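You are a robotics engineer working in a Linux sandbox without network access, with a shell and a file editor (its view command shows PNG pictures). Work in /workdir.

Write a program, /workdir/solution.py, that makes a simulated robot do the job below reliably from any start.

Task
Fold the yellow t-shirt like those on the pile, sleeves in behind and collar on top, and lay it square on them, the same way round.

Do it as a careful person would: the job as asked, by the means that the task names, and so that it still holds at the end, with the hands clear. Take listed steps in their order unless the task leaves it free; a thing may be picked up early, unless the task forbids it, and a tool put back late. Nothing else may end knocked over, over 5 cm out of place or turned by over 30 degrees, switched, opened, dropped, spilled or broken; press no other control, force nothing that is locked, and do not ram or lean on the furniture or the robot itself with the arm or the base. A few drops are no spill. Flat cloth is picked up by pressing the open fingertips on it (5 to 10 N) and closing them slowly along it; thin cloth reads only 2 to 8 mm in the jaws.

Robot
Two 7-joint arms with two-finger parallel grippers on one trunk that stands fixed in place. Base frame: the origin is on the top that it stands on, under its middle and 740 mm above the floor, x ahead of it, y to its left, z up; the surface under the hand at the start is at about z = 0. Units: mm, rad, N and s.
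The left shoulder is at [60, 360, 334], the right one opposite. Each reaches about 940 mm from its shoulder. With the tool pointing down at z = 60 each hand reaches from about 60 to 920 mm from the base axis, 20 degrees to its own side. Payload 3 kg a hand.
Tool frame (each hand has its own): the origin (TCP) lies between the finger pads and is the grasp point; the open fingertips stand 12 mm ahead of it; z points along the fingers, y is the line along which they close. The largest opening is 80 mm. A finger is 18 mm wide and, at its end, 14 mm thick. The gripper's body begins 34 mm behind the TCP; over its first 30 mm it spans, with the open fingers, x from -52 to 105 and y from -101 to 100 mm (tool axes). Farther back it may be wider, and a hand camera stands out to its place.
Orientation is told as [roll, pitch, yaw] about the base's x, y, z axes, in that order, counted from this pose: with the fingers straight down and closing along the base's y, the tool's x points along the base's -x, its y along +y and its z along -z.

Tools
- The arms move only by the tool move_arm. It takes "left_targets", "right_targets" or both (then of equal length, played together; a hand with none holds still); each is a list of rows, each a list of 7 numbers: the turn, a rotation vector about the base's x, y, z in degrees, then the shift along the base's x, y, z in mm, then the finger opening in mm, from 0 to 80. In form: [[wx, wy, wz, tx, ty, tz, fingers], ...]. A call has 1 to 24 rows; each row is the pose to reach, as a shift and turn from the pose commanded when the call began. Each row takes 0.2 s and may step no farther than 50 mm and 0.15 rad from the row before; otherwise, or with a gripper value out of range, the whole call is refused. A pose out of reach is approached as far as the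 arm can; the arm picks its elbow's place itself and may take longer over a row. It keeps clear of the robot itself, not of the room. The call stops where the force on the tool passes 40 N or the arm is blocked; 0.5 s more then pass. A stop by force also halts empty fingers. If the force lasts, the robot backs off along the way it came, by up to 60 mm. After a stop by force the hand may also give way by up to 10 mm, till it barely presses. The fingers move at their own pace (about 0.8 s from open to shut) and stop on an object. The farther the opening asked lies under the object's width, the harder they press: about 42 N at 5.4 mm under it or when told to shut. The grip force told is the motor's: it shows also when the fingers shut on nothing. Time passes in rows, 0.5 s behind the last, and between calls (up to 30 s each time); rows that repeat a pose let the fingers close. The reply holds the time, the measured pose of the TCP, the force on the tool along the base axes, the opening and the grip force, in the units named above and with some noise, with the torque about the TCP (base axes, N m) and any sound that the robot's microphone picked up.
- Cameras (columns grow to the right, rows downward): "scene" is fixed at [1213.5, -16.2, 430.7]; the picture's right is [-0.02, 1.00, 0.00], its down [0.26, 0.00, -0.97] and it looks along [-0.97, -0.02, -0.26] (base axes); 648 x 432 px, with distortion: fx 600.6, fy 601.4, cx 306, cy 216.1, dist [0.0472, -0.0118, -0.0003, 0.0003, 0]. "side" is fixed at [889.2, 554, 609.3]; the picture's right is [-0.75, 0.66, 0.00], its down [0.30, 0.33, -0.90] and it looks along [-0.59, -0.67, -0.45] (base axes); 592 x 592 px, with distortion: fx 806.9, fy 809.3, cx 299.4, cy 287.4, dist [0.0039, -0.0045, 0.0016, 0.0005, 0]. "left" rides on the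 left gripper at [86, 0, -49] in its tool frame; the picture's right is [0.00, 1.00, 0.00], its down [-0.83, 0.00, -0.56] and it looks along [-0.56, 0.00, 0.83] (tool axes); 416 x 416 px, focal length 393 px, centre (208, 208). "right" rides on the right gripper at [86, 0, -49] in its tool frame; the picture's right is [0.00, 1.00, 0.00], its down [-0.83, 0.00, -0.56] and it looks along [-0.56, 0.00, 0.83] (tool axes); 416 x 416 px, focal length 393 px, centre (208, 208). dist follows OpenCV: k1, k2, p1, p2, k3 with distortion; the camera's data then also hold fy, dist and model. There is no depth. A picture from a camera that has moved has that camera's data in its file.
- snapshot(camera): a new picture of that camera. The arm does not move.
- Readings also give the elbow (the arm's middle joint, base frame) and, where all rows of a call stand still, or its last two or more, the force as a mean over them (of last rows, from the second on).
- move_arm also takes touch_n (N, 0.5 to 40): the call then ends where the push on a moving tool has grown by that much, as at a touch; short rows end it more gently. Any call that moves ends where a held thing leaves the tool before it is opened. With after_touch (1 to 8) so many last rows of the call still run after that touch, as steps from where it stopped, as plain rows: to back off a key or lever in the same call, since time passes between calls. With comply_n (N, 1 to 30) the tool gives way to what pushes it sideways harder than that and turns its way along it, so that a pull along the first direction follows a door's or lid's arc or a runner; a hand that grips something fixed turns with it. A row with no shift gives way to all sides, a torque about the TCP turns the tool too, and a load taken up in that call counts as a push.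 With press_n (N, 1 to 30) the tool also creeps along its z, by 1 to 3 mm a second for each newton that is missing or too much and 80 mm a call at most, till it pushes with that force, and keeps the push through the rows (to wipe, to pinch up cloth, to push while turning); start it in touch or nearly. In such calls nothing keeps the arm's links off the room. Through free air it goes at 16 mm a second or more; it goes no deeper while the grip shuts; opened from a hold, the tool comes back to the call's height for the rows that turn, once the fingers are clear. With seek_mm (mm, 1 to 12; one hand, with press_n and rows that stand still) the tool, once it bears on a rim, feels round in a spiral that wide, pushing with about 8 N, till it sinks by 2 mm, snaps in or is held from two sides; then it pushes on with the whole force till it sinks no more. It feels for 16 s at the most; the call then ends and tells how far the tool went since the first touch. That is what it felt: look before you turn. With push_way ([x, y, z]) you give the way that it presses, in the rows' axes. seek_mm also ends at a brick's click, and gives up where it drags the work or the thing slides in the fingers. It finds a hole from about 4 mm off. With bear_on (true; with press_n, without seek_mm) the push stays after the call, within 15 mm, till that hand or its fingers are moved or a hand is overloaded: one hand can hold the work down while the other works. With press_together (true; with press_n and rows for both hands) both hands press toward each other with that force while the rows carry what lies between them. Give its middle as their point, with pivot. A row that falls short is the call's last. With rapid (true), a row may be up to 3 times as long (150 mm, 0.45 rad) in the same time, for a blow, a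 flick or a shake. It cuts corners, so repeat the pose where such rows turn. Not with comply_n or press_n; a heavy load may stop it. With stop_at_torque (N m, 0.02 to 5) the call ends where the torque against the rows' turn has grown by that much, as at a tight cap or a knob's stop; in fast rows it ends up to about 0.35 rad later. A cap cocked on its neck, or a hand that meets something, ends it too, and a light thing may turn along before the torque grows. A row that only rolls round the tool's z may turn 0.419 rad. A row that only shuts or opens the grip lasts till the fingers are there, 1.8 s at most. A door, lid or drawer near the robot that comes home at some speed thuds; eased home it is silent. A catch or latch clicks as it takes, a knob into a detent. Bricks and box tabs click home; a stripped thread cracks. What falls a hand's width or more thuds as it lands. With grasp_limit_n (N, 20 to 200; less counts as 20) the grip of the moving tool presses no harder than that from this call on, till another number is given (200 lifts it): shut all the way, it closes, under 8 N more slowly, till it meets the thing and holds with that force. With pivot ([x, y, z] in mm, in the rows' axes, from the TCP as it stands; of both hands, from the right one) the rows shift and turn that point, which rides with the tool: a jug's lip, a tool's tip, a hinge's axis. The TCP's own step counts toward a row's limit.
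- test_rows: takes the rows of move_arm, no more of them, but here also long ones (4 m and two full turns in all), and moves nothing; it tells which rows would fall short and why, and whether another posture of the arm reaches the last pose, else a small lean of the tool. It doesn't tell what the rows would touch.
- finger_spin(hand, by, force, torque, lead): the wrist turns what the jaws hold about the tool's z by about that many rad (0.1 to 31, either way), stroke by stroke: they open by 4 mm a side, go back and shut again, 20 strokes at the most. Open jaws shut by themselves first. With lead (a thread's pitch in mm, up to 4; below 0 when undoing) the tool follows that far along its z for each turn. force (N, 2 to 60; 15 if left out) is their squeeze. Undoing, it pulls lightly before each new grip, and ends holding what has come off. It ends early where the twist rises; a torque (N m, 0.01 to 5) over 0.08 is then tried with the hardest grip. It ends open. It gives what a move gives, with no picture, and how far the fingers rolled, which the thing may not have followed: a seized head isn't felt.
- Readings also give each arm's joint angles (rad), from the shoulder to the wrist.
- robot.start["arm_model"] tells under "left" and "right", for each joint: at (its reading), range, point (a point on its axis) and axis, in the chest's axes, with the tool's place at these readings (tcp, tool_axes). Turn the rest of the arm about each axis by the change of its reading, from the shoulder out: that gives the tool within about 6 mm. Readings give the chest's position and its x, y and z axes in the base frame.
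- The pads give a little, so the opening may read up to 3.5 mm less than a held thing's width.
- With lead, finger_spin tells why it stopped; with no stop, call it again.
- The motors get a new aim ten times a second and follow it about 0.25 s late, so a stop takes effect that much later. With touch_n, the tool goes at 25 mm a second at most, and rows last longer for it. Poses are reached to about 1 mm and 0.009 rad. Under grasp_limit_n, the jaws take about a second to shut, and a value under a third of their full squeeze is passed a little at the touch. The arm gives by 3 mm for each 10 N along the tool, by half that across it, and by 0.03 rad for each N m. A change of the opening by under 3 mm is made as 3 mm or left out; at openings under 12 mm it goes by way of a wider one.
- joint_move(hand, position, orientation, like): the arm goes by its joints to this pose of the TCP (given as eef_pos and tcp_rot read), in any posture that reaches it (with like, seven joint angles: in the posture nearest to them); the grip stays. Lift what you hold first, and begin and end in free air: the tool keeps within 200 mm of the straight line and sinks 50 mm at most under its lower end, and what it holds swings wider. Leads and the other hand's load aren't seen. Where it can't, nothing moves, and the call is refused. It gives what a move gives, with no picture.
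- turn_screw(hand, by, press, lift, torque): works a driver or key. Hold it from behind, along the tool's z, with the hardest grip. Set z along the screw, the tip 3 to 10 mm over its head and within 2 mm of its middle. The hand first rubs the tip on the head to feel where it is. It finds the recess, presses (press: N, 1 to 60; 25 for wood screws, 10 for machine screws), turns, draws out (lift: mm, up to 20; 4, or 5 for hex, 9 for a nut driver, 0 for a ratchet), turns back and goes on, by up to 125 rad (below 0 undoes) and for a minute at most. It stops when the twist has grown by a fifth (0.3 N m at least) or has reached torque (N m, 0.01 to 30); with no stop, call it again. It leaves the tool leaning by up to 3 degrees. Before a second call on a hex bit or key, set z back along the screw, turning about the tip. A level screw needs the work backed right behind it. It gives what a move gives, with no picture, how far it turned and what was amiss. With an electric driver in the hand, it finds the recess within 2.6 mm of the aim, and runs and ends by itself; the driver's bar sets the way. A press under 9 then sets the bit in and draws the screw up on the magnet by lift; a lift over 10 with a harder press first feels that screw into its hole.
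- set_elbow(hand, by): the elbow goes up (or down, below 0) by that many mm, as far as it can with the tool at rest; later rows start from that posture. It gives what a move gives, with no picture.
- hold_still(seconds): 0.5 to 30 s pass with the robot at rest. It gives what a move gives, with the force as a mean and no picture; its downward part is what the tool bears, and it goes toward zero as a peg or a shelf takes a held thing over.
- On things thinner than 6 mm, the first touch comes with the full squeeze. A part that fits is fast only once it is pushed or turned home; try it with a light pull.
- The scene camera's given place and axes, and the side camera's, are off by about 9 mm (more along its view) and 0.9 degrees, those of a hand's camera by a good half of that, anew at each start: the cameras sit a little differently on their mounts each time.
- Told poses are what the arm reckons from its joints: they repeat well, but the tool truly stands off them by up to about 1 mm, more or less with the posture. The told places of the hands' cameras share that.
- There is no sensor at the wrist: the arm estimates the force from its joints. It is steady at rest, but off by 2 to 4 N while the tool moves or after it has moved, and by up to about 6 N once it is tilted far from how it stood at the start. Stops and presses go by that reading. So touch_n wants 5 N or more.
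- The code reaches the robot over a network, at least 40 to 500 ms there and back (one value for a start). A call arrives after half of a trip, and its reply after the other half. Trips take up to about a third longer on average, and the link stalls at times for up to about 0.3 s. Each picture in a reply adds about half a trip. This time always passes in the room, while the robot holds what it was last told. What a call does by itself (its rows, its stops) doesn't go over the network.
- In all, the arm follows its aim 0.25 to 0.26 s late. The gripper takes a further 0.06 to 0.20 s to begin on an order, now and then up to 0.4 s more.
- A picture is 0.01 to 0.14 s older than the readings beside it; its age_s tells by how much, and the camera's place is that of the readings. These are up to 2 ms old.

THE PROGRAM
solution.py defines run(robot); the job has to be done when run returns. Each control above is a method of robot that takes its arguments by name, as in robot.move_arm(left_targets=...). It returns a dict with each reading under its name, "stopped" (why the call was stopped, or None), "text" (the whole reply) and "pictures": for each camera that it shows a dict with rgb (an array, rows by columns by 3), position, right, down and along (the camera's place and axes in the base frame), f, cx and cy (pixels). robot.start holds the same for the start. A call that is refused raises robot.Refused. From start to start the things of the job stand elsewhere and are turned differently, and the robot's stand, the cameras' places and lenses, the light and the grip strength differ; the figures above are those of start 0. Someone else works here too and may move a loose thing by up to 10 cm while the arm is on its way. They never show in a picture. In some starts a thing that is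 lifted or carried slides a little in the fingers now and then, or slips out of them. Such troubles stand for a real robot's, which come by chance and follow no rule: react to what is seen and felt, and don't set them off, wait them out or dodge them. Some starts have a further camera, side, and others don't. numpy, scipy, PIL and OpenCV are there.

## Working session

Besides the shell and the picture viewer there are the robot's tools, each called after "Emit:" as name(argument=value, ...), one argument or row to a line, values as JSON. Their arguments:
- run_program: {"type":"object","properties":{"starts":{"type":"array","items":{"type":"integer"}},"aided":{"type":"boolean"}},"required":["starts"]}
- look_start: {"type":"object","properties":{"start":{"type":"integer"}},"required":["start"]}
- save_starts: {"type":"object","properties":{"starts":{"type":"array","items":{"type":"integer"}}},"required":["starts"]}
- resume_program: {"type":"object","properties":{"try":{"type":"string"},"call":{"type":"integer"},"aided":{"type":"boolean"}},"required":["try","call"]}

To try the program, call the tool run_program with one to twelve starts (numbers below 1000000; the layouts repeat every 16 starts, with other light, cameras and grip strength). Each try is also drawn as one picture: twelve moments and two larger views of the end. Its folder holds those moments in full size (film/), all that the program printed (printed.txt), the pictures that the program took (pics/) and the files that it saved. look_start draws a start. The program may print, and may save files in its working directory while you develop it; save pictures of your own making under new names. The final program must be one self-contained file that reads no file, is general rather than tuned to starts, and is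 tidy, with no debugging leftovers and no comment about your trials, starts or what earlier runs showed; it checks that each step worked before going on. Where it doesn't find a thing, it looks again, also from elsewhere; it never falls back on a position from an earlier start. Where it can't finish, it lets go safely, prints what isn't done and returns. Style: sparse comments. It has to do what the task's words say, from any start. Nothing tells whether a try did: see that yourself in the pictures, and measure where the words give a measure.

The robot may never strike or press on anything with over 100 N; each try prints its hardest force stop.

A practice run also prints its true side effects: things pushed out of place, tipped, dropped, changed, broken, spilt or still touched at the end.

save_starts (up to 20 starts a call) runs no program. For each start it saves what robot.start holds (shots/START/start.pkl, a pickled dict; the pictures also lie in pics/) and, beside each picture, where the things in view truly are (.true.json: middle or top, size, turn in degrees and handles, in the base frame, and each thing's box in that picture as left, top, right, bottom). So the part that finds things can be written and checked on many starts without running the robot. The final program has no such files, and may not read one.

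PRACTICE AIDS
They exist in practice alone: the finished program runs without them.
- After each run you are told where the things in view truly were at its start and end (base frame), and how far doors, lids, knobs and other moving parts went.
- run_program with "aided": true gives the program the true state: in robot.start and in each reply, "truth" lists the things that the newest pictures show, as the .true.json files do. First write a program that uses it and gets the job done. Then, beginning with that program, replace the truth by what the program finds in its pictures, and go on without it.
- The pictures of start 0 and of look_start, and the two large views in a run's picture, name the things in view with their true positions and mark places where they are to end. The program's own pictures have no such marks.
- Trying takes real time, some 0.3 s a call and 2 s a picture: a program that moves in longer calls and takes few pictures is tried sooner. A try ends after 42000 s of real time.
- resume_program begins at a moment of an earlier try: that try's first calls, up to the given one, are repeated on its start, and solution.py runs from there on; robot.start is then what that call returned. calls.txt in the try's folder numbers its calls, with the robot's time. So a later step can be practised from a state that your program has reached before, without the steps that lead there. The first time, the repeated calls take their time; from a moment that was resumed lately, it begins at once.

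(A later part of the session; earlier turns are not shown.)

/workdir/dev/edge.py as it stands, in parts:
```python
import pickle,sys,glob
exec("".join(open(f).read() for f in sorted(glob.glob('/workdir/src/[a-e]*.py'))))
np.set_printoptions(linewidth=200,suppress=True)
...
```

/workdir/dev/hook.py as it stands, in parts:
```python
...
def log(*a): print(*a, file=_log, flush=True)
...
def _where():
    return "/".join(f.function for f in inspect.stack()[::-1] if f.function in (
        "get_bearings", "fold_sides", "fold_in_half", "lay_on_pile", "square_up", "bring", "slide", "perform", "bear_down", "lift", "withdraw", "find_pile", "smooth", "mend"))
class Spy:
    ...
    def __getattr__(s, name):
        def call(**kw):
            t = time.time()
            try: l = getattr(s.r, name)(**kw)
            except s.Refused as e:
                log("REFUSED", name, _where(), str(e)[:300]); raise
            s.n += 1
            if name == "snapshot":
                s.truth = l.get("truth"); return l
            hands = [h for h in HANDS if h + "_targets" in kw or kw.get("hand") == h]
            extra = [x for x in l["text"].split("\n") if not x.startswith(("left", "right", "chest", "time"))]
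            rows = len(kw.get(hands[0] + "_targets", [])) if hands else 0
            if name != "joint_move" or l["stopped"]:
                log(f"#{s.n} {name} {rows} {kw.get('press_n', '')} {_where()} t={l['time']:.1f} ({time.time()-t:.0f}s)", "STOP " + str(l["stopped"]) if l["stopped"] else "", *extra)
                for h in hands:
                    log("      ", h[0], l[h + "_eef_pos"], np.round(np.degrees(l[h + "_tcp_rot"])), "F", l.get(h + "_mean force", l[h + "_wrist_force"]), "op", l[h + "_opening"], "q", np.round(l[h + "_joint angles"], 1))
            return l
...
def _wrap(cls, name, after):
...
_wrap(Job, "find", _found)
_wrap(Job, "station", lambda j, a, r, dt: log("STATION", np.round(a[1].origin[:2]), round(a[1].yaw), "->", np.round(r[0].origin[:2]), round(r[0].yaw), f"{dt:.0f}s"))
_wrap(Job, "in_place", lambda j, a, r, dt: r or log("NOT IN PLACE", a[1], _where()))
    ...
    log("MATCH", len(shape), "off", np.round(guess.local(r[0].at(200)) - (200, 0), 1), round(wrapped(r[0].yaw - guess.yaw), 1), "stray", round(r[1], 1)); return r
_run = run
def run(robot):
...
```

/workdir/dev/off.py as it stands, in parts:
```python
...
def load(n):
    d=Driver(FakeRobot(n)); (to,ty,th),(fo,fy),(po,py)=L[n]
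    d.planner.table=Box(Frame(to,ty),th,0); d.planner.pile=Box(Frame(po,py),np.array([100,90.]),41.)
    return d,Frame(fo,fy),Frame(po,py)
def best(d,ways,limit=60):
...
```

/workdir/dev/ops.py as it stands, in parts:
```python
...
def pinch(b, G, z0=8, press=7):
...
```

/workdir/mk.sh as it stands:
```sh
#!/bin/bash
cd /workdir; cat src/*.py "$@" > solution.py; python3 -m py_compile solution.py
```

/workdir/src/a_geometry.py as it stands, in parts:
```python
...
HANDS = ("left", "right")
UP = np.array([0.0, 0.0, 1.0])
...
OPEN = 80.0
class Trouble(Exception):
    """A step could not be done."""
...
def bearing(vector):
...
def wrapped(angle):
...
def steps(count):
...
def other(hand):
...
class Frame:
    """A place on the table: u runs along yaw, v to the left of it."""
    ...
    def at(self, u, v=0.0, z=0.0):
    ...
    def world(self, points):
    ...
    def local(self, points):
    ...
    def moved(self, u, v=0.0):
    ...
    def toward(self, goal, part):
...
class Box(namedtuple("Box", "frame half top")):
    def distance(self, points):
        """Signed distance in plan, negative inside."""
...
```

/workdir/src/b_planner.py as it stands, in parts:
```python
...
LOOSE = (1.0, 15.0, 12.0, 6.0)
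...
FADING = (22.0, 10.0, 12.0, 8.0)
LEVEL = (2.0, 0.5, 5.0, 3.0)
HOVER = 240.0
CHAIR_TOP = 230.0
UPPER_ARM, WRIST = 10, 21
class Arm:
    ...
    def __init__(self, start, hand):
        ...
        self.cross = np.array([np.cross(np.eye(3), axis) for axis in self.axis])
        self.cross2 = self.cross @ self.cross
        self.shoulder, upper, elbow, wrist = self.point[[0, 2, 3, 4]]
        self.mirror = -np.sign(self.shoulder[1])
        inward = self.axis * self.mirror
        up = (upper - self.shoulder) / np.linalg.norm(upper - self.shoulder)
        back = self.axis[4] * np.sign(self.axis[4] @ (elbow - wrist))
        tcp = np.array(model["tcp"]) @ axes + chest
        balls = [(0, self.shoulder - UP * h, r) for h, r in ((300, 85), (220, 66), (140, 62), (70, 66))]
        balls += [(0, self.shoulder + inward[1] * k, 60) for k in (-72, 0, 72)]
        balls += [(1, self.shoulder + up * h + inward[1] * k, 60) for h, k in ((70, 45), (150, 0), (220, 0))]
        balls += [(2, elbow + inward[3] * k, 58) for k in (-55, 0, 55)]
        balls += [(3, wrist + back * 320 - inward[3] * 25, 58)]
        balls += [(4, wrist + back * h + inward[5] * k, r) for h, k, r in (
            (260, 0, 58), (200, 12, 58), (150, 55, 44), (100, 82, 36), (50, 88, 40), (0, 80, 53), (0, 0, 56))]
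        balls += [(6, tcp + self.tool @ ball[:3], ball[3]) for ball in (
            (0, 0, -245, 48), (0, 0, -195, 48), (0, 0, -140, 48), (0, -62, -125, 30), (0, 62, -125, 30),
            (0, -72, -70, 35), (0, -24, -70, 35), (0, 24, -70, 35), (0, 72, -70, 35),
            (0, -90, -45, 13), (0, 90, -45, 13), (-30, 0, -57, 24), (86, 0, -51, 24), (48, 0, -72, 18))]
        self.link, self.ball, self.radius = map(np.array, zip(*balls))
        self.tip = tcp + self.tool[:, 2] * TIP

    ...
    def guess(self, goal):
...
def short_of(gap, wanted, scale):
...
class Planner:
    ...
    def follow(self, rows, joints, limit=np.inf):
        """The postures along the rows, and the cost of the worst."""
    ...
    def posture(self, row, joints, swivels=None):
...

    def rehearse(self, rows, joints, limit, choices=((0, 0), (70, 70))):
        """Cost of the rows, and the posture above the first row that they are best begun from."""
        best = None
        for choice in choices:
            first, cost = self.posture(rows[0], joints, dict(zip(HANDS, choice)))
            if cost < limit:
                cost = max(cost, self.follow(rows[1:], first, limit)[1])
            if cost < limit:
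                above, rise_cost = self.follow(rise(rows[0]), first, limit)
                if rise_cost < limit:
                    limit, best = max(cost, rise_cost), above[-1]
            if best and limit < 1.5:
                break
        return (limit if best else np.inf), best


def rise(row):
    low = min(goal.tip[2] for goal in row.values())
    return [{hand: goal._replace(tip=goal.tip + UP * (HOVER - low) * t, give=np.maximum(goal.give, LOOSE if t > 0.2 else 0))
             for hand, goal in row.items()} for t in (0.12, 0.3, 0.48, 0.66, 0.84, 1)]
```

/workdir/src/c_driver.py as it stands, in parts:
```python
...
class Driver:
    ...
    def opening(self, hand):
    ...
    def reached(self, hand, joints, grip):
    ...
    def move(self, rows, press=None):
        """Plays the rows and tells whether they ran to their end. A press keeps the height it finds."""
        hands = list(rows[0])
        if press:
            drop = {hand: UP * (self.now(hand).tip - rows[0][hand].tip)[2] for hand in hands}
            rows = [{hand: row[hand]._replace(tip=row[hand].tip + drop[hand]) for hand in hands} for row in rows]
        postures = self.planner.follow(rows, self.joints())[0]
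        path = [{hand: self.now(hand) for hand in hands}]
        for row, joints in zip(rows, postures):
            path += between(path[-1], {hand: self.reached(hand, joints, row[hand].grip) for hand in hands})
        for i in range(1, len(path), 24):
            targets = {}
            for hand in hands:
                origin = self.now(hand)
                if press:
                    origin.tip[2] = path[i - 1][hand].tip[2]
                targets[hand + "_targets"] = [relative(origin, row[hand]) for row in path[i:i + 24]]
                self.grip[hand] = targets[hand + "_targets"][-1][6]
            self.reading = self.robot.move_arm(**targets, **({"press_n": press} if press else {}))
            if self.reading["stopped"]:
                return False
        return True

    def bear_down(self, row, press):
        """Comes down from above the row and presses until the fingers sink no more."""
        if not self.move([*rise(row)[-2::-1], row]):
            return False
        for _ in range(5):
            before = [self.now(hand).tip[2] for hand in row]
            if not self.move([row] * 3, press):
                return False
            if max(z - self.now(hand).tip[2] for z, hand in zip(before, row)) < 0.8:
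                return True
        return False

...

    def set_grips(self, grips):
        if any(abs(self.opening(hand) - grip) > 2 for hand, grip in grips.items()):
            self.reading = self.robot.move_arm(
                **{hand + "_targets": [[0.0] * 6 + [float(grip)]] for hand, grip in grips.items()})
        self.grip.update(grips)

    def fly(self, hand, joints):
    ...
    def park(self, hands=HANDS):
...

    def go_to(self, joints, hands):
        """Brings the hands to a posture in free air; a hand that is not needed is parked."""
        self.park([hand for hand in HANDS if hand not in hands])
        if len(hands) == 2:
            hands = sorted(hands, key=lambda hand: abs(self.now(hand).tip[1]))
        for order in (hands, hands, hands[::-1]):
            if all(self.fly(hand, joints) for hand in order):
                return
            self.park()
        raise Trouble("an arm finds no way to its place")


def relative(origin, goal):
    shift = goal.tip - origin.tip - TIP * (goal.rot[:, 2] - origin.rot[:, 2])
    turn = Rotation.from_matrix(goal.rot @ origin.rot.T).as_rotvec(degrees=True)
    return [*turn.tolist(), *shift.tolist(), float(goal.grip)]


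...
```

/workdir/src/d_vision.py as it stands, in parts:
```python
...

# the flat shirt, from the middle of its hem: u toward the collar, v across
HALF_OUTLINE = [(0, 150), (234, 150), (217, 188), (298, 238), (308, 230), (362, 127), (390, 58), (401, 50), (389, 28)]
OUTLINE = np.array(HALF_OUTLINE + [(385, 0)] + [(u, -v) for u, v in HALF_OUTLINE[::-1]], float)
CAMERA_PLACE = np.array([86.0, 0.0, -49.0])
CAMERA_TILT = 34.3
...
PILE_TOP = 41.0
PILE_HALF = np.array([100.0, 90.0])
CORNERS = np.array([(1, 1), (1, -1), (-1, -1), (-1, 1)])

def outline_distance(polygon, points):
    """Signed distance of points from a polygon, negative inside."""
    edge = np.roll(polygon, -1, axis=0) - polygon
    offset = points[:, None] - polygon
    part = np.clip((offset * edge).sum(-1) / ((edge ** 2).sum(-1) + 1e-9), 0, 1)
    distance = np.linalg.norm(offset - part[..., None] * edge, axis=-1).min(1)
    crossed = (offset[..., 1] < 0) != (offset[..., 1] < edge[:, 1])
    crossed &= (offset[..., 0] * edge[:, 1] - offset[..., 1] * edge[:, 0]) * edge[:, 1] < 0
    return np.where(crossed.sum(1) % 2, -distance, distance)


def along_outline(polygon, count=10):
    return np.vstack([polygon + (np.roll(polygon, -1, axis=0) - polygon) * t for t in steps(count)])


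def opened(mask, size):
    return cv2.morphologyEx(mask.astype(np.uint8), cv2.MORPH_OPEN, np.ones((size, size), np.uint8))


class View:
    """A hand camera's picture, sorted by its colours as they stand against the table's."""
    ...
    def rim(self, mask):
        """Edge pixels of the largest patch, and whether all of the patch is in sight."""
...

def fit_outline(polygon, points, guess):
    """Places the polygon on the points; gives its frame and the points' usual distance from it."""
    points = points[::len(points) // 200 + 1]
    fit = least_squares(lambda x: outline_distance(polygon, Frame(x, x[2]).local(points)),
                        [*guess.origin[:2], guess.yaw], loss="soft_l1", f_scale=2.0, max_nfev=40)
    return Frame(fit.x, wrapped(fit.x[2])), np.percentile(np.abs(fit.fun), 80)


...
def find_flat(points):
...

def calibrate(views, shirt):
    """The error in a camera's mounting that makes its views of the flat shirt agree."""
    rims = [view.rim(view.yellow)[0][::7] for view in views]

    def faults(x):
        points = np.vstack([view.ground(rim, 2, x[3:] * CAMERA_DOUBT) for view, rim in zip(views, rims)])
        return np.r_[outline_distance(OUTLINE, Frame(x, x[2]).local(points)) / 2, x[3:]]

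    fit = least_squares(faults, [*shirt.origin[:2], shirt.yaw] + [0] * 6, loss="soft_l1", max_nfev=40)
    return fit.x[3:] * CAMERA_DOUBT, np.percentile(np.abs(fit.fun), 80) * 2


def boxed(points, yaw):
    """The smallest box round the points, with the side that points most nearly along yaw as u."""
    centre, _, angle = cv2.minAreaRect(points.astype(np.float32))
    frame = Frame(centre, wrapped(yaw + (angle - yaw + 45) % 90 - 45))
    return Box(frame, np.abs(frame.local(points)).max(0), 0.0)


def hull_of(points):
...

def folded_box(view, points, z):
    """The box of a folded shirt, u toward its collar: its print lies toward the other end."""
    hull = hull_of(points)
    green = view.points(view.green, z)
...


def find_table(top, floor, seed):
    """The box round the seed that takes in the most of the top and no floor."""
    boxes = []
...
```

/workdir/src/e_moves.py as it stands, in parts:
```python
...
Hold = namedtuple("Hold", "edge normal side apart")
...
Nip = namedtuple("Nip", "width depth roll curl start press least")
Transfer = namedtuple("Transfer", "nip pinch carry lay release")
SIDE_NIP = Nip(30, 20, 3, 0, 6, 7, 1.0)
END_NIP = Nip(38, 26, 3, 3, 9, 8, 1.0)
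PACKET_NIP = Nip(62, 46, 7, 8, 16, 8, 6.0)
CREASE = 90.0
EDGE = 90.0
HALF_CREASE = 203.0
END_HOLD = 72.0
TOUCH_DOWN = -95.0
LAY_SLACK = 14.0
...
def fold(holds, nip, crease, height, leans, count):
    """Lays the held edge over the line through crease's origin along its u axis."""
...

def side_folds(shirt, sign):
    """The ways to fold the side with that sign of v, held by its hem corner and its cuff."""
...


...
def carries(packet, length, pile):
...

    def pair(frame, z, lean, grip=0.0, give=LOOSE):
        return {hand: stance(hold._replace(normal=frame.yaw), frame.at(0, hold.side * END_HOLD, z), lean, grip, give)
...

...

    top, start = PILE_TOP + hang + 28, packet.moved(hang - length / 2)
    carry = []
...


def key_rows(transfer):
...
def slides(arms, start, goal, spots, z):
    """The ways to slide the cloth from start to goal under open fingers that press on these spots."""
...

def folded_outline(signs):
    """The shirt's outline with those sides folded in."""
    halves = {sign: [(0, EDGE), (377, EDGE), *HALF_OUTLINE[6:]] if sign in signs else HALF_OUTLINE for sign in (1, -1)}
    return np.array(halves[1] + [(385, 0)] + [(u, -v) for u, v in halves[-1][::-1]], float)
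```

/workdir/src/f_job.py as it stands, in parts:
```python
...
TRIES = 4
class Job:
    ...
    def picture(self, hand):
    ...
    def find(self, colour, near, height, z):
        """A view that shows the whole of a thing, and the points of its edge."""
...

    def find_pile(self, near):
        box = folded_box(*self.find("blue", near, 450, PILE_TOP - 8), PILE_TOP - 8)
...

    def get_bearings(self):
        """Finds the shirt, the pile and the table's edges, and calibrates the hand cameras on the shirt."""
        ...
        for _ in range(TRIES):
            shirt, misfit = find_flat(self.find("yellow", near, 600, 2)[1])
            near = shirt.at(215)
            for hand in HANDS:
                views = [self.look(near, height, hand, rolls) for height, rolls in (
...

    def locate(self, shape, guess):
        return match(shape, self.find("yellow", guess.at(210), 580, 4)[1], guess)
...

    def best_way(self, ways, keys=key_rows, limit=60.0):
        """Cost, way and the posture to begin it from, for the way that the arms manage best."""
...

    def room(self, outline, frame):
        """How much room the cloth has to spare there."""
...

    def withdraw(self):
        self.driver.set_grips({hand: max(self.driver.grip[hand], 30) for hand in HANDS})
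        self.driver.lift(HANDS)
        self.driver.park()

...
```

```bash
cd /workdir && cp -r src src_014 && python3 - <<'E'
import re
def sub(f,a,b,n=1):
    s=open(f).read(); assert a in s,(f,a); open(f,'w').write(s.replace(a,b) if n==0 else s.replace(a,b,n))
# geometry
open('src/a_geometry.py','a').write('''

class Cloth(namedtuple("Cloth", "frame outline")):
    """The shirt as it was seen, with its outline in its own frame."""

    def border(self, stride=1):
        return self.frame.world(self.outline[::stride])

    def edge(self, u, v, normal):
        """Where the outline really runs near (u, v), sought along the bearing out of it."""
        probe = Frame((u, v), normal)
        along, across = probe.local(self.outline).T
        near = along[(np.abs(across) < 8) & (np.abs(along) < 30)]
        return probe.at(np.median(near) if len(near) else 0)[:2]
''')
B='src/b_planner.py'
sub(B,'LEVEL = (2.0, 0.5, 5.0, 3.0)\n','LEVEL = (2.0, 0.5, 5.0, 3.0)\nFREE = (20.0, 12.0, 12.0, 500.0)\n')
sub(B,'((300, 85), (220, 66), (140, 62), (70, 66))','((300, 88), (220, 72), (140, 65), (70, 68))')
sub(B,'''            (0, -90, -45, 13), (0, 90, -45, 13), (-30, 0, -57, 24), (86, 0, -51, 24), (48, 0, -72, 18))]''',
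'''            (0, -90, -45, 13), (0, 90, -45, 13), (-37, -85, -49, 18), (-37, 85, -49, 18), (-30, 0, -57, 24),
            (86, 0, -51, 24), (48, 0, -72, 18))]''')
sub(B,'''    def rehearse(self, rows, joints, limit, choices=((0, 0), (70, 70))):
        """Cost of the rows, and the posture above the first row that they are best begun from."""
        best = None
        for choice in choices:
            first, cost = self.posture(rows[0], joints, dict(zip(HANDS, choice)))
''','''    def jamming(self, row, ahead):
        """Pressed fingers dig in where they rub near their shoulder, the more so away from it."""
        cost = 0.0
        for hand, goal in row.items():
            reach, way = (goal.tip - self.arms[hand].shoulder)[:2], (ahead[hand].tip - goal.tip)[:2]
            outward = reach @ way / np.linalg.norm(reach) / (np.linalg.norm(way) + 1)
            cost += short_of(np.linalg.norm(reach), 380 + 50 * outward, 28) ** 2
        return cost

    def rehearse(self, rows, joints, limit):
        """Cost of the rows, and the posture above the first row that they are best begun from."""
        best, jamming = None, self.jamming(*rows[:2])
        limit -= jamming
        for swivel in (0, 70) if limit > 0 else ():
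            first, cost = self.posture(rows[0], joints, dict.fromkeys(HANDS, swivel))
''')
sub(B,'return (limit if best else np.inf), best','return (limit + jamming if best else np.inf), best')
s=open(B).read(); s=s[:s.index('def rise(row)')]+'''def rise(row):
    height = HOVER - min(goal.tip[2] for goal in row.values())
    return [{hand: goal._replace(tip=goal.tip + UP * height * t, give=np.maximum(goal.give, LOOSE if t > 0.2 else 0))
             for hand, goal in row.items()} for t in (0.12, 0.3, 0.48, 0.66, 0.84, 1)]


def parting(row):
    """Rows that take each hand over to its own side."""
    ways = {}
    for hand, side in zip(HANDS, (1, -1)):
        x, y, _ = row[hand].tip
        ways[hand] = (np.clip(x, 340, 520), side * max(side * y, 230), 300) - row[hand].tip
    return [{hand: goal._replace(tip=goal.tip + ways[hand] * t, give=FREE) for hand, goal in row.items()}
            for t in steps(int(max(map(np.linalg.norm, ways.values())) / 36) + 1)]
'''
open(B,'w').write(s)

C='src/c_driver.py'
sub(C,'''            if self.reading["stopped"]:
                return False
        return True

    def bear_down''','''            last = path[i:i + 24][-1]
            miss = max(np.linalg.norm((self.now(hand).tip - last[hand].tip)[:2 if press else 3]) for hand in hands)
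            if self.reading["stopped"] or miss > 20:
                return False
        return True

    def bear_down''')
s=open(C).read()
a,b=s.index('    def bear_down'),s.index('    def set_grips')
s=s[:a]+'''    def nearest(self, rows):
        """The number of the row at which the hands stand."""
        now = {hand: self.now(hand) for hand in rows[0]}
        return int(np.argmin([sum(np.linalg.norm(goal.tip[:2] - now[hand].tip[:2]) + abs(goal.tip[2] - now[hand].tip[2])
                                  + 20 * np.linalg.norm(goal.rot - now[hand].rot) + abs(goal.grip - self.opening(hand))
                                  for hand, goal in row.items()) for row in rows]))

    def settle(self, row, press):
        for _ in range(6):
            before = [self.now(hand).tip[2] for hand in row]
            if not self.move([row] * 3, press):
                return False
            if max(z - self.now(hand).tip[2] for z, hand in zip(before, row)) < 0.8:
                return True
        return False

    def rub(self, rows, press):
        """Comes down on the first row and plays the rest pressing. After a jam it presses anew and goes on."""
        if self.move([*rise(rows[0])[-2::-1], rows[0]]):
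            for _ in range(3):
                if self.settle(rows[0], press) and self.move(rows[1:], press):
                    return True
                rows = rows[min(self.nearest(rows), len(rows) - 2):]
        return False

    def lift(self, hands):
        """Straight up from wherever the hands are, and apart if both were at work."""
        for _ in range(2):
            low = {hand: self.now(hand) for hand in hands if self.now(hand).tip[2] < HOVER - 20}
            risen = not low or self.move(rise(low))
            if len(hands) == 2 or not risen:
                self.move(parting({hand: self.now(hand) for hand in HANDS}))
            if risen:
                return
        raise Trouble("an arm is blocked")

'''+s[b:]
a,b=s.index('    def go_to'),s.index('def relative')
s=s[:a]+'''    def go_to(self, joints, hands):
        """Brings the hands to a posture in free air. Two hands close in by rows; one that is not needed is parked."""
        self.park([hand for hand in HANDS if hand not in hands])
        rows = []
        if len(hands) == 2:
            hands = sorted(hands, key=lambda hand: abs(self.now(hand).tip[1]))
            above = {hand: self.reached(hand, joints, OPEN) for hand in HANDS}
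            *postures, joints = joints, *self.planner.follow(parting(above), joints)[0]
            rows = [{hand: self.reached(hand, posture, self.grip[hand]) for hand in HANDS} for posture in postures]
        for order in (hands, hands, hands[::-1]):
            if all(self.fly(hand, joints) for hand in order):
                return not rows or self.move(rows[::-1])
            self.park()
        raise Trouble("an arm finds no way to its place")


'''+s[b:]
open(C,'w').write(s)

D='src/d_vision.py'
sub(D,'''# the flat shirt, from the middle of its hem: u toward the collar, v across
HALF_OUTLINE = [(0, 150), (234, 150), (217, 188), (298, 238), (308, 230), (362, 127), (390, 58), (401, 50), (389, 28)]
OUTLINE = np.array(HALF_OUTLINE + [(385, 0)] + [(u, -v) for u, v in HALF_OUTLINE[::-1]], float)
''','''# half the flat shirt, from its middle: u toward the collar, v across
SIDE = [(-200, 150), (34, 150), (17, 188), (98, 238), (108, 230), (162, 127)]
NECK = [(190, 58), (201, 50), (189, 28), (185, 0)]
''')
sub(D,'''def outline_distance(''','''def shirt_outline(folded=(), hem=90.0, shoulder=90.0):
    """The shirt's outline; on the folded sides, given by their sign of v, it runs from hem to shoulder."""
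    halves = [np.array(([(-200, hem), (213.5 - 0.4 * shoulder, shoulder)] if sign in folded else SIDE) + NECK)
              * (1.0, sign) for sign in (1, -1)]
    return np.vstack([halves[0], halves[1][-2::-1]])


OUTLINE = shirt_outline()


def outline_distance(''')
s=open(D).read()
a,b=s.index('def along_outline'),s.index('def opened'); s=s[:a]+s[b:]
a,b=s.index('def fit_outline'),s.index('def calibrate')
s=s[:a]+'''def fit_outline(folded, points, guess):
    """The shirt that is folded on those sides and fits the points best, and the points' distances from it."""
    def faults(x, points):
        return outline_distance(shirt_outline(folded, *np.clip(x[3:], 60, 112)), Frame(x, x[2]).local(points))

    fit = least_squares(faults, [*guess.origin[:2], guess.yaw, 88, 88], args=(points[::len(points) // 200 + 1],),
                        loss="soft_l1", f_scale=2.0, max_nfev=40)
    frame = Frame(fit.x, wrapped(fit.x[2]))
    return Cloth(frame, frame.local(points)), np.abs(faults(fit.x, points))


def middle_of(polygon):
    moments = cv2.moments(polygon.astype(np.float32))
    return np.array([moments["m10"], moments["m01"]]) / moments["m00"]


def match(folded, points, yaws):
    """Where the shirt lies, turned about as one of the yaws, and how far its edge strays at the worst."""
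    shape = shirt_outline(folded)
    guesses = [Frame(middle_of(points) - Frame((0, 0), yaw).world(middle_of(shape)), yaw) for yaw in yaws]
    guesses.sort(key=lambda frame: np.abs(outline_distance(shape, frame.local(points[::8]))).mean())
    shirt, strays = min((fit_outline(folded, points, guess) for guess in guesses[:3]), key=lambda fit: fit[1].mean())
    return shirt, strays.max()


'''+s[b:]
a,b=s.index('def folded_box'),s.index('def find_table')
s=s[:a]+'''def folded_shirt(view, colour, points, z):
    """A folded shirt in the frame of its box, u toward its collar: its print lies toward the other end."""
    hull = hull_of(points)
    mark = view.points(view.green if colour == "blue" else 1 - view.yellow, z, 2)
    mark = mark[outline_distance(hull, mark) < (0 if colour == "blue" else -15)]
    if len(mark) < 8:
        raise Trouble(f"the front of the {colour} shirt does not show")
    frame = boxed(hull, bearing(middle_of(hull) - mark.mean(0)))
    return Cloth(frame, frame.local(points))


'''+s[b:]
s=s.replace('''    frame = Frame(centre, wrapped(yaw + (angle - yaw + 45) % 90 - 45))
    return Box(frame, np.abs(frame.local(points)).max(0), 0.0)''','''    return Frame(centre, wrapped(yaw + (angle - yaw + 45) % 90 - 45))''')
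s=s.replace('"""The smallest box round the points, with','"""The frame of the smallest box round the points, with')
s=s.replace('''    rims = [view.rim(view.yellow)[0][::7] for view in views]''','''    rims = [view.rim(view.yellow)[0][::7] for view in views]''')
open(D,'w').write(s)

M='src/e_moves.py'
sub(M,'SIDE_NIP = Nip(30, 20, 3, 0, 6, 7, 1.0)','SIDE_NIP = Nip(32, 23, 3, 0, 6, 7, 1.0)')
sub(M,'''CREASE = 90.0
EDGE = 90.0
HALF_CREASE = 203.0''','''# folds creep inward as they are laid: the first more than the second, at the shoulder more than at the hem
CREASES = (101.0, 97.0)
CREASE_SLANT = 1.3
HALF_CREASE = 7.0''')
sub(M,'TOUCH_DOWN = -95.0','TOUCH_DOWN = -82.0')
s=open(M).read()
a,b=s.index('def side_folds'),s.index('    def pair(')
s=s[:a]+'''def hold_at(cloth, u, v, normal, side, apart=0):
    return Hold(cloth.frame.at(*cloth.edge(u, v, normal)), cloth.frame.yaw + normal, side, apart)


def deeper(nip, misses):
    return nip._replace(width=nip.width + 4 * misses, depth=nip.depth + 3 * misses)


def side_folds(shirt, sign, order, misses=0):
    """The ways to fold the side with that sign of v, held by its hem corner and its cuff."""
    crease = Frame(shirt.frame.at(0, sign * CREASES[order]), shirt.frame.yaw + sign * CREASE_SLANT)
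    for (hem, cuff), sides in itertools.product((HANDS, HANDS[::-1]), itertools.product((1, -1), repeat=2)):
        holds = {hem: hold_at(shirt, -172, sign * 150, sign * 90, sides[0]),
                 cuff: hold_at(shirt, 78, sign * 225, sign * 121.7, sides[1])}
        yield fold(holds, deeper(SIDE_NIP, misses), crease, 18, {hem: 10, cuff: 20}, 12)


def end_holds(cloth, u):
    """Both hands side by side on the collar end, their cameras turned away from each other."""
    left = 1 if cloth.frame.axes[1, 1] > 0 else -1
    return {hand: hold_at(cloth, u, side * END_HOLD, 0, side, 6) for hand, side in zip(HANDS, (left, -left))}


def half_folds(strip, misses=0):
    crease = Frame(strip.frame.at(HALF_CREASE), strip.frame.yaw + 90)
    yield fold(end_holds(strip, 184), deeper(END_NIP, misses), crease, 25, dict.fromkeys(HANDS, 20), 20)


def carries(cloth, pile, misses=0):
    """Hangs the packet by its collar end, sets its fold down on the pile and lays the rest forward."""
    packet, half = cloth.frame, cloth.outline[:, 0].max()
    nip, holds = deeper(PACKET_NIP, misses), end_holds(cloth, half - 8)
    hang = half + np.mean([packet.local(hold.edge)[0] for hold in holds.values()]) - nip.depth

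'''+s[b:]
s=s.replace('packet.moved(hang - length / 2)','packet.moved(hang - half)')
s=s[:s.index('\n\ndef folded_outline')]
open(M,'w').write(s)

F='src/f_job.py'
s=open(F).read()
a,b=s.index('    def find_pile'),s.index('    def get_bearings')
s=s[:a]+'''    def find_folded(self, colour, near, z):
        view, points = self.find(colour, near, 410 + z, z)
        return folded_shirt(view, colour, points, z)

    def find_pile(self, near):
        self.planner.pile = Box(self.find_folded("blue", near, PILE_TOP - 8).frame, PILE_HALF, PILE_TOP)
        return self.planner.pile.frame

'''+s[b:]
s=s.replace('''            shirt, misfit = find_flat(self.find("yellow", near, 600, 2)[1])
            near = shirt.at(215)
''','''            shirt = match((), self.find("yellow", near, 600, 2)[1], range(0, 360, 10))[0].frame
            near = shirt.at(15)
''')
a,b=s.index('    def locate('),s.index('    def best_way')
s=s[:a]+'''    def locate(self, guess, *choices):
        """The shirt near the guess, and which choice of folded sides it fits."""
        points = self.find("yellow", guess.at(10), 580, 4)[1]
        (shirt, stray), folded = min(((match(folded, points, (guess.yaw, guess.yaw + 25, guess.yaw - 25)), folded)
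                                      for folded in choices), key=lambda item: item[0][1])
        if stray > 30:
            raise Trouble("the shirt has rucked up")
        return shirt, folded

    def in_place(self, hands, colour, polygon, z):
        """Whether what the hands see of a thing still lies within its outline."""
        views = [self.picture(hand) for hand in hands]
        points = np.vstack([view.points(opened(getattr(view, colour), 7), z, 4) for view in views])
        outside = outline_distance(polygon, points)
        return (outside < 150).sum() < 50 or (outside[outside < 150] > 15).mean() < 0.03

'''+s[b:]
a,b=s.index('    def room('),s.index('    def withdraw')
s=s[:a]+'''    def room(self, cloth, frame):
        """How much room the cloth would have to spare there."""
        points = frame.world(cloth.outline[::10])
        bases = [np.linalg.norm(points - arm.shoulder[:2], axis=1) - 150 for arm in self.planner.arms.values()]
        return np.min([-self.planner.table.distance(points) - 20, self.planner.pile.distance(points) - 20,
                       np.linalg.norm(points, axis=1) - 90, *bases])

    def station(self, cloth, places, tasks, spots, z, good):
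        """The cheapest of the places from which the tasks can be done, with the slide that leads there."""
        here, limit, best = cloth.frame, 60.0, None
        least = min(self.room(cloth, here), 0) - 2
        for effort, place in sorted(places, key=lambda item: item[0]):
            if effort >= limit - good:
                break
            if min(self.room(cloth, here.toward(place, t)) for t in steps(12)) < least:
                continue
            cost, slide = 0.0, (0.0, None, None)
            for ways in tasks(cloth._replace(frame=place)):
                if cost < np.inf:
                    cost = max(cost, self.best_way(ways, limit=limit - effort)[0])
            if cost < np.inf and place is not here:
                ways = slides(self.planner.arms, here, place, spots(here.local(place.origin)), z)
                slide = self.best_way(ways, slide_keys, limit - effort)
            if max(cost, slide[0]) + effort < limit:
                limit, best = max(cost, slide[0]) + effort, (place, *slide[1:])
        if best is None:
            raise Trouble("the arms find no place to work on the shirt")
        return best

    def slide(self, cloth, rows, above, z):
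        driver, hands = self.driver, list(rows[0])
        if driver.go_to(above, hands):
            driver.set_grips(dict.fromkeys(hands, OPEN))
            if self.in_place(hands, "yellow", cloth.border(10), z):
                driver.rub([*rows, rows[-1]], 7)
        driver.lift(hands)

    def holding(self, least):
        return all(self.driver.opening(hand) > least for hand in HANDS)

    def carry(self, way):
        """Pinches the cloth, moves it and lets go. Where that fails it is put back."""
        driver, nip, pile = self.driver, way.nip, self.planner.pile
        if driver.rub(way.pinch, nip.press) and self.holding(nip.least):
            held = driver.move(way.carry) and self.holding(1.0)
            if held and (not way.lay or self.in_place(HANDS, "blue", pile.frame.world(CORNERS * pile.half), pile.top)):
                driver.move(way.lay + way.release)
                return True
            driver.move([*way.carry[driver.nearest(way.carry)::-1], way.pinch[-1]])
        if driver.now("left").tip[2] < 50:
            driver.move(way.pinch[::-2] + way.pinch[:1])
        return False

    def perform(self, cloth, ways, z):
        driver, (_, way, above) = self.driver, self.best_way(ways)
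        done = False
        if way and driver.go_to(above, HANDS):
            driver.set_grips(dict.fromkeys(HANDS, way.nip.width))
            done = self.in_place(HANDS, "yellow", cloth.border(10), z) and self.carry(way)
        self.let_go()
        return done

    def bring(self, shirt, folded, tasks, spots, z, turns, turn_effort):
        """Slides the shirt until the tasks can be done where it lies."""
        for attempt in range(3):
            here = shirt.frame
            places = [(0.0, here)]
            for x, y, turn in itertools.product(range(-150, 151, 30), range(-150, 151, 50), turns):
                effort = 3 + 2 * attempt + np.hypot(x, y) / 35 + abs(turn) * turn_effort
                places.append((effort, Frame(here.origin + (x, y, 0), here.yaw + turn)))
            place, rows, above = self.station(shirt, places, tasks, spots, z, 2)
            if rows is None:
                break
            self.slide(shirt, rows, above, z)
            shirt = self.locate(place, folded)[0]
        return shirt

    def fold_sides(self, guess):
        def leading(way):
            return sorted(((120, 125), (120, -125), (-150, 100), (-150, -100)), key=lambda spot: -way @ spot)[:2]

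        def tasks(shirt):
            return [side_folds(shirt, sign, order) for order, sign in enumerate((1, -1))]

        shirt, folded = self.locate(guess, ())
        for order, sign in enumerate((1, -1)):
            for misses in range(TRIES):
                if not folded:
                    shirt = self.bring(shirt, folded, tasks, leading, 6, (0, 12, -12, 25, -25), 0.12)
                self.perform(shirt, side_folds(shirt, sign, order, misses), 4)
                shirt, folded = self.locate(shirt.frame, folded, (*folded, sign))
                if sign in folded:
                    break
            else:
                raise Trouble("the sides are not folded in")
        return shirt

    def fold_in_half(self, strip):
        for misses in range(TRIES):
            strip = self.bring(strip, (1, -1), lambda strip: [half_folds(strip)], lambda way: ((140, 0), (-150, 0)),
                               9, range(-75, 76, 15), 0.04)
            self.perform(strip, half_folds(strip, misses), 6)
            points = self.find("yellow", strip.frame.at(-50), 500, 10)[1]
            if np.ptp(strip.frame.local(points)[:, 0]) < 250:
                return middle_of(points)
            strip = self.locate(strip.frame, (1, -1))[0]
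        raise Trouble("the shirt is not folded in half")

    def lay_on_pile(self, near):
        misses = 0
        for attempt in range(2 + TRIES):
            pile = self.find_pile(self.planner.pile.frame.origin)
            packet = self.find_folded("yellow", near, 10)
            here = packet.frame
            places = [(abs(wrapped(here.yaw - pile.yaw)) / 15, here)]
            for x, y, turn in itertools.product((340, 400, 460), (-140, -70, 0, 70, 140), (0, 20, -20, 40, -40)):
                effort = 3 + 2 * attempt + abs(turn) / 15 + np.linalg.norm(pile.local((x, y))) / 200
                places.append((effort, Frame((x, y), here.yaw + wrapped(pile.yaw + turn - here.yaw))))
            place, rows, above = self.station(packet, places, lambda packet: [carries(packet, pile)],
                                              lambda way: ((0, 0),), 16, 4)
            near = place.origin
            if rows:
                self.slide(packet, rows, above, 10)
            elif self.perform(packet, carries(packet, pile, min(misses, 3)), 10):
                return
            else:
                misses += 1
        raise Trouble("the shirt is not on the pile")

    def square_up(self):
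        pile = self.planner.pile
        for attempt in range(3):
            packet = self.find_folded("yellow", pile.frame.origin, pile.top + 8)
            here, corners = packet.frame, CORNERS * packet.outline.max(0)
            if attempt == 2 or np.abs(pile.frame.local(here.world(corners)) - corners).max() < 8:
                break
            goal = Frame(pile.frame.origin, here.yaw + wrapped(pile.frame.yaw - here.yaw))
            _, rows, above = self.best_way(slides(self.planner.arms, here, goal, ((0, 0),), pile.top + 16), slide_keys)
            if rows:
                self.slide(packet, rows, above, pile.top + 8)

    def let_go(self):
        self.driver.set_grips({hand: max(self.driver.grip[hand], 30) for hand in HANDS})
        self.driver.lift(HANDS)

'''+s[b:]
s=s.replace('''        self.driver.set_grips({hand: max(self.driver.grip[hand], 30) for hand in HANDS})
        self.driver.lift(HANDS)
        self.driver.park()''','''        if min(self.driver.now(hand).tip[2] for hand in HANDS) < HOVER - 20:
            self.let_go()
        self.driver.park()''')
s=s.replace('def best_way(self, ways, keys=key_rows, limit=60.0)','def best_way(self, ways, keys=key_rows, limit=70.0)')
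open(F,'w').write(s)

H='dev/hook.py'
s=open(H).read()
s=s.replace('"bear_down", "lift"','"settle", "go_to", "lift"')
a=s.index('_wrap(Job, "station"'); b=s.index('_run = run')
s=s[:a]+'''_wrap(Job, "station", lambda j, a, r, dt: log("STATION", np.round(a[0].frame.origin[:2]), round(a[0].frame.yaw), "->", np.round(r[0].origin[:2]), round(r[0].yaw), f"{dt:.0f}s"))
_wrap(Job, "in_place", lambda j, a, r, dt: r or log("NOT IN PLACE", a[1], _where()))
_wrap(Job, "perform", lambda j, a, r, dt: log("PERFORMED", r))
_wrap(Job, "best_way", lambda j, a, r, dt: inspect.stack()[2].function == "perform" and log("COST", round(r[0], 1)))
_wrap(Driver, "move", lambda d, a, r, dt: r or log("MOVE FAILED", _where()))
_wrap(Job, "find_folded", lambda j, a, r, dt: a[0] == "yellow" and log("PACKET", np.round(r.frame.origin[:2]), round(r.frame.yaw, 1), np.round(2 * r.outline.max(0)), "rel pile", np.round(j.planner.pile.frame.local(r.frame.origin)), round(wrapped(r.frame.yaw - j.planner.pile.frame.yaw), 1)))
_match = match
def match(folded, points, yaws):
    r = _match(folded, points, yaws); o = r[0].outline
    e = lambda s: [int((s * o[np.abs(o[:, 0] - u) < 5, 1]).max(initial=0)) for u in (-180, -80, 20, 100, 150)]
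    if r[1] < 50: log("MATCH", folded, np.round(r[0].frame.origin[:2]), round(r[0].frame.yaw, 1), "stray", round(r[1], 1), *[e(s) for s in folded])
    return r
'''+s[b:]
s=s.replace('''extra = [x for x in l["text"].split("\\n") if not x.startswith(("left", "right", "chest", "time"))]''','''extra = [x for x in l["text"].split("\\n") if not re.match(r"(left_|right_|chest|time|stopped|stops so far)", x)]''')
s=s.replace('np.round(l[h + "_joint angles"], 1)','np.round(l[h + "_joint angles"], 2)')
open(H,'w').write(s)
E
sed -i 's/return d,Frame(fo,fy),Frame(po,py)/return d,Frame(fo,fy).moved(200),Frame(po,py)/' dev/off.py
cat > dev/p4.py <<'E'
exec(open('/workdir/dev/off.py').read())
from multiprocessing import Pool
def dense(p,n=40): return np.vstack([a+(b-a)*np.arange(0,1,2/np.linalg.norm(b-a))[:,None] for a,b in zip(p,np.roll(p,-1,0))])
PACK=dense(np.array([(95,88),(95,-88),(-95,-88),(-95,88.)]))
def f(n):
    d,F,P=load(n); j=Job(d.robot); j.planner.table,j.planner.pile=d.planner.table,d.planner.pile
    out=[f"{n}: ({F.origin[0]:.0f},{F.origin[1]:.0f}) {F.yaw:.0f}"]; t=[time.process_time()]
    st=j.station
    def station(cloth,places,tasks,spots,z,good):
        r=st(cloth,places,tasks,spots,z,good); pl=r[0]; here=cloth.frame
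        out.append(f"[{'stay' if r[1] is None else (*np.round((pl.origin-here.origin)[:2]).astype(int).tolist(),round(pl.yaw-here.yaw),''.join(h[0] for h in r[1][0]))} {time.process_time()-t[0]:.0f}s]"); t[0]=time.process_time()
        j.goal=pl
        return r
    def perform(cloth,ways,z):
        c,way,above=j.best_way(ways); j.n+=1
        row={h:d.reached(h,above,80) for h in HANDS}
        c2=j.planner.follow(parting(row),above)[1]
        q=j.planner.follow(rise(way.pinch[0])[-2::-1]+key_rows(way),above)[0][-1]
        c3=j.planner.follow(parting({h:d.reached(h,q,80) for h in HANDS}),q)[1]
        out.append(f"c{c:.1f}(j{j.planner.jamming(way.pinch[0],way.pinch[-1]):.0f} p{c2:.0f},{c3:.0f})"); return True
    j.n=0; j.station=station; j.slide=lambda *a:None; j.perform=perform
    j.locate=lambda g,*ch:(Cloth(g,dense(shirt_outline(ch[-1]))),ch[-1])
    try:
        S=j.fold_sides(F); out.append('|')
        j.find=lambda *a:(None,Frame(j.goal.at(-100),j.goal.yaw).world(PACK))
        j.fold_in_half(S); out.append('|')
        j.goal=Frame(j.goal.at(-100),j.goal.yaw+180)
        j.find_pile=lambda near:P; j.find_folded=lambda *a:Cloth(j.goal,PACK)
        j.lay_on_pile(None)
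        out.append(f"end {np.round(j.goal.origin[:2])} {wrapped(j.goal.yaw):.0f}")
    except Trouble as e: out.append(str(e))
    print(*out,flush=True)
if __name__=="__main__":
  with Pool(2) as p: p.map(f,[int(a) for a in sys.argv[1:]] or range(16),1)
E
./mk.sh dev/hook.py && OMP_NUM_THREADS=1 timeout 570 python3 dev/p4.py 1 6 8 11 3 15
```

```text
6: (423,17) 13 [stay 3s] c0.9(j0 p0,0) c0.7(j0 p0,0) | [stay 4s] c3.8(j0 p0,2) | [(75, -135, -180, 'l') 2s] [stay 1s] c0.8(j0 p0,0) end [ 400. -140.] 13
1: (390,-105) -14 [stay 3s] c0.7(j0 p0,0) c5.2(j4 p0,0) | [(0, 0, -30, 'rl') 6s] [stay 1s] c2.0(j0 p0,0) | [(22, -105, -136, 'l') 2s] [stay 1s] c2.4(j0 p0,0) end [ 340. -140.] 0
11: (291,-38) 8 [(60, -50, 0, 'rl') 23s] [stay 4s] c2.0(j0 p0,0) c2.1(j0 p0,1) | [(0, 0, -60, 'rl') 36s] [stay 1s] c3.6(j0 p0,0) | [(50, -131, -100, 'l') 2s] [stay 1s] c1.7(j0 p0,0) end [ 340. -140.] 28
8: (270,-51) 164 [(30, 50, 0, 'lr') 14s] [stay 3s] c1.6(j0 p0,0) c1.9(j0 p2,0) | [(90, -50, -60, 'lr') 50s] [stay 1s] c3.9(j0 p0,0) | [(46, 78, -110, 'l') 5s] [stay 1s] c4.6(j1 p0,1) end [460. -70.] 174
15: (320,-104) 27 [(90, -50, 0, 'rl') 25s] [stay 2s] c2.1(j0 p3,0) c1.0(j0 p1,1) | [(0, 0, 45, 'rl') 13s] [stay 1s] c2.3(j0 p0,0) | [(-39, 179, 148, 'l') 33s] [stay 1s] c8.9(j0 p0,0) end [340. -70.] 40
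3: (284,3) -173 [stay 4s] c0.7(j0 p0,0) c1.0(j0 p0,0) | [(120, -100, -45, 'rl') 83s] [stay 1s] c4.7(j3 p0,0) | [(-23, 159, -165, 'l') 5s] [stay 1s] c2.8(j0 p0,0) end [460.   0.] 157
```

```bash
cd /workdir && cat > dev/v2.py <<'E'
import pickle,sys,glob,time
exec("".join(open(f).read() for f in sorted(glob.glob('/workdir/src/[a-e]*.py'))))
np.set_printoptions(linewidth=200,suppress=True)
for st in (1,6,10,13,15):
    F=None
    for e in pickle.load(open(f'/workdir/runs/014_start{st}/seen.pkl','rb')):
        P=e['points']; A=cv2.contourArea(P.astype(np.float32))
        if e['colour']=='blue' or A<50000:
            v=View(e['picture'],80,e['error'])
            c=folded_shirt(v,e['colour'],P,e['z']); print('   ',e['colour'],np.round(c.frame.origin[:2]),round(c.frame.yaw),np.round(c.outline.max(0)),[np.round(c.edge(c.outline[:,0].max()-8,s*72,0)) for s in(1,-1)]); continue
        t=time.time()
        if F is None: F=match((),P,range(0,360,10))[0].frame
        R=[(match(f,P,(F.yaw,F.yaw+25,F.yaw-25)),f) for f in ((),(1,),(1,-1))]
        (c,s),f=min(R,key=lambda r:r[0][1]); F=c.frame
        print(st,f,[round(r[0][1]) for r in R],np.round(F.origin[:2]),round(F.yaw,1),np.round(c.edge(-172,-150,-90)),np.round(c.edge(78,-225,-121.7)),np.round(c.edge(184,72,0)),np.round(c.edge(184,-72,0)),f"{time.time()-t:.1f}s")
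E
OMP_NUM_THREADS=1 python3 dev/v2.py
```

```text
1 () [4, 84, 124] [ 393. -102.] -14.0 [-172. -148.] [  77. -226.] [184.  72.] [183. -72.] 0.4s
    blue [ 279. -450.] 0 [93. 86.] [array([73., 72.]), array([ 78., -72.])]
1 () [4, 99, 125] [ 390. -105.] -14.1 [-172. -148.] [  77. -226.] [185.  72.] [184. -72.] 0.2s
1 () [13, 98, 119] [ 390. -100.] -13.6 [-172. -146.] [  78. -225.] [184.  72.] [183. -72.] 0.3s
1 (1,) [85, 6, 89] [390. -97.] -13.4 [-172. -149.] [  77. -226.] [172.  72.] [184. -72.] 0.2s
1 (1, -1) [113, 72, 5] [387. -99.] -14.1 [-172. -150.] [  78. -225.] [173.  72.] [173. -72.] 0.2s
    yellow [285. -71.] 168 [96. 93.] [array([88., 72.]), array([ 83., -72.])]
    blue [ 279. -450.] 0 [93. 86.] [array([73., 72.]), array([ 78., -72.])]
    yellow [285. -70.] 168 [96. 93.] [array([88., 72.]), array([ 83., -72.])]
    blue [ 279. -450.] 0 [93. 86.] [array([73., 72.]), array([ 78., -72.])]
    yellow [ 349. -139.] 15 [96. 93.] [array([86., 72.]), array([ 86., -72.])]
    yellow [ 260. -452.] 2 [97. 94.] [array([85., 72.]), array([ 81., -72.])]
6 () [6, 87, 136] [416.  18.] 12.9 [-172. -152.] [  76. -229.] [187.  72.] [188. -72.] 0.4s
    blue [ 390. -391.] 14 [93. 85.] [array([73., 72.]), array([ 77., -72.])]
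6 () [4, 85, 128] [422.  18.] 12.9 [-172. -149.] [  77. -226.] [185.  72.] [185. -72.] 0.3s
6 (1,) [90, 7, 83] [419.  24.] 12.8 [-172. -149.] [  78. -226.] [172.  72.] [184. -72.] 0.2s
6 (1,) [90, 7, 79] [418.  20.] 13.3 [-172. -146.] [  78. -224.] [170.  72.] [185. -72.] 0.2s
6 (1, -1) [133, 74, 7] [418.  11.] 13.3 [-172. -150.] [  78. -225.] [173.  72.] [173. -72.] 0.2s
    yellow [311. -17.] -166 [99. 87.] [array([84., 72.]), array([ 83., -72.])]
    blue [ 390. -391.] 13 [93. 85.] [array([72., 72.]), array([ 77., -72.])]
    yellow [311. -18.] -166 [97. 87.] [array([82., 72.]), array([ 79., -72.])]
    blue [ 390. -391.] 13 [93. 85.] [array([73., 72.]), array([ 77., -72.])]
    yellow [ 393. -143.] 9 [100.  87.] [array([86., 72.]), array([ 84., -72.])]
    blue [ 390. -391.] 13 [93. 85.] [array([73., 72.]), array([ 77., -72.])]
    yellow [ 389. -142.] 7 [100.  87.] [array([83., 72.]), array([ 74., -72.])]
    blue [ 390. -391.] 13 [93. 85.] [array([73., 72.]), array([ 77., -72.])]
    yellow [ 384. -140.] 3 [100.  87.] [array([80., 72.]), array([ 71., -72.])]
    blue [ 390. -391.] 13 [93. 85.] [array([73., 72.]), array([ 77., -72.])]
    yellow [ 380. -139.] 2 [100.  87.] [array([78., 72.]), array([ 69., -72.])]
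    blue [ 390. -391.] 13 [93. 85.] [array([73., 72.]), array([ 77., -72.])]
    yellow [ 376. -138.] 0 [99. 88.] [array([77., 72.]), array([ 67., -72.])]
10 () [5, 95, 131] [364. -79.] 29.8 [-172. -151.] [  76. -228.] [187.  72.] [186. -72.] 0.4s
    blue [ 251. -546.] -25 [93. 85.] [array([73., 72.]), array([ 78., -72.])]
10 () [4, 97, 126] [364. -86.] 29.8 [-172. -149.] [  77. -226.] [184.  72.] [183. -72.] 0.3s
10 () [3, 95, 125] [392. -86.] 29.9 [-172. -149.] [  77. -226.] [183.  72.] [183. -72.] 0.3s
10 (1,) [87, 5, 83] [387. -83.] 29.6 [-172. -150.] [  77. -226.] [173.  72.] [183. -72.] 0.2s
10 (1, -1) [135, 75, 5] [387. -91.] 28.7 [-172. -150.] [  78. -225.] [173.  72.] [174. -72.] 0.2s
10 (1, -1) [135, 72, 7] [387. -90.] 58.8 [-172. -150.] [  78. -225.] [173.  72.] [172. -72.] 0.2s
    yellow [ 334. -179.] -120 [97. 86.] [array([85., 72.]), array([ 86., -72.])]
13 () [5, 101, 132] [364.  45.] 14.3 [-172. -151.] [  77. -227.] [186.  72.] [186. -72.] 0.3s
    blue [ 466. -355.] -35 [93. 86.] [array([72., 72.]), array([ 77., -72.])]
13 () [4, 85, 128] [361.  45.] 14.3 [-172. -149.] [  78. -226.] [184.  72.] [185. -72.] 0.3s
13 (1,) [86, 5, 86] [357.  50.] 14.7 [-172. -149.] [  78. -226.] [171.  72.] [184. -72.] 0.2s
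13 (1,) [87, 6, 81] [357.  47.] 14.5 [-172. -148.] [  78. -224.] [170.  72.] [184. -72.] 0.2s
13 (1, -1) [134, 73, 6] [357.  41.] 14.7 [-172. -150.] [  78. -225.] [172.  72.] [173. -72.] 0.2s
13 (1, -1) [112, 71, 6] [415.  41.] 14.8 [-172. -150.] [  78. -225.] [173.  72.] [172. -72.] 0.2s
    yellow [274.   5.] -166 [99. 87.] [array([85., 72.]), array([ 80., -72.])]
    blue [ 465. -355.] -35 [93. 86.] [array([73., 72.]), array([ 79., -72.])]
    yellow [274.   7.] -167 [99. 87.] [array([87., 72.]), array([ 81., -72.])]
    blue [ 465. -354.] -35 [93. 86.] [array([73., 72.]), array([ 79., -72.])]
    yellow [455. -72.] -36 [99. 86.] [array([91., 72.]), array([ 84., -72.])]
15 () [4, 103, 130] [323. -95.] 27.4 [-172. -150.] [  77. -227.] [187.  72.] [187. -72.] 0.4s
    blue [ 345. -565.] 41 [92. 85.] [array([73., 72.]), array([ 76., -72.])]
15 () [4, 97, 125] [ 320. -104.] 27.5 [-172. -149.] [  78. -226.] [184.  72.] [184. -72.] 0.3s
15 () [3, 94, 125] [380. -55.] 27.6 [-172. -149.] [  78. -225.] [183.  72.] [183. -72.] 0.3s
15 (1,) [94, 5, 77] [374. -50.] 28.0 [-172. -149.] [  78. -226.] [184.  72.] [184. -72.] 0.2s
15 (1, -1) [141, 80, 8] [375. -63.] 26.7 [-172. -150.] [  78. -225.] [172.  72.] [170. -72.] 0.2s
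15 (1, -1) [142, 77, 7] [374. -62.] 56.9 [-172. -150.] [  78. -225.] [170.  72.] [171. -72.] 0.2s
15 (1, -1) [144, 81, 13] [380. -57.] 56.8 [-172. -150.] [  78. -225.] [164.  72.] [165. -72.] 0.2s
```

```bash
cd /workdir && python3 - <<'E'
f='src/a_geometry.py'; s=open(f).read()
s=s.replace("near = along[(np.abs(across) < 8) & (np.abs(along) < 30)]","near = along[(np.abs(across) < 3) & (np.abs(along) < 30)]").replace("np.median(near) if len(near) else 0","near.max() if len(near) else 0")
open(f,'w').write(s)
E
OMP_NUM_THREADS=1 python3 dev/v2.py | grep -E "1, -1|yellow" | head -12; ./mk.sh dev/hook.py
```

```text
1 (1, -1) [113, 72, 5] [387. -99.] -14.1 [-172. -150.] [  78. -225.] [185.  72.] [184. -72.] 0.2s
    yellow [285. -71.] 168 [96. 93.] [array([88., 72.]), array([ 84., -72.])]
    yellow [285. -70.] 168 [96. 93.] [array([88., 72.]), array([ 84., -72.])]
    yellow [ 349. -139.] 15 [96. 93.] [array([86., 72.]), array([ 86., -72.])]
    yellow [ 260. -452.] 2 [97. 94.] [array([85., 72.]), array([ 81., -72.])]
6 (1, -1) [133, 74, 7] [418.  11.] 13.3 [-172. -150.] [  78. -225.] [187.  72.] [182. -72.] 0.2s
    yellow [311. -17.] -166 [99. 87.] [array([86., 72.]), array([ 84., -72.])]
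    yellow [311. -18.] -166 [97. 87.] [array([83., 72.]), array([ 80., -72.])]
    yellow [ 393. -143.] 9 [100.  87.] [array([87., 72.]), array([ 89., -72.])]
    yellow [ 389. -142.] 7 [100.  87.] [array([84., 72.]), array([ 73., -72.])]
    yellow [ 384. -140.] 3 [100.  87.] [array([81., 72.]), array([ 71., -72.])]
    yellow [ 380. -139.] 2 [100.  87.] [array([78., 72.]), array([ 70., -72.])]
```

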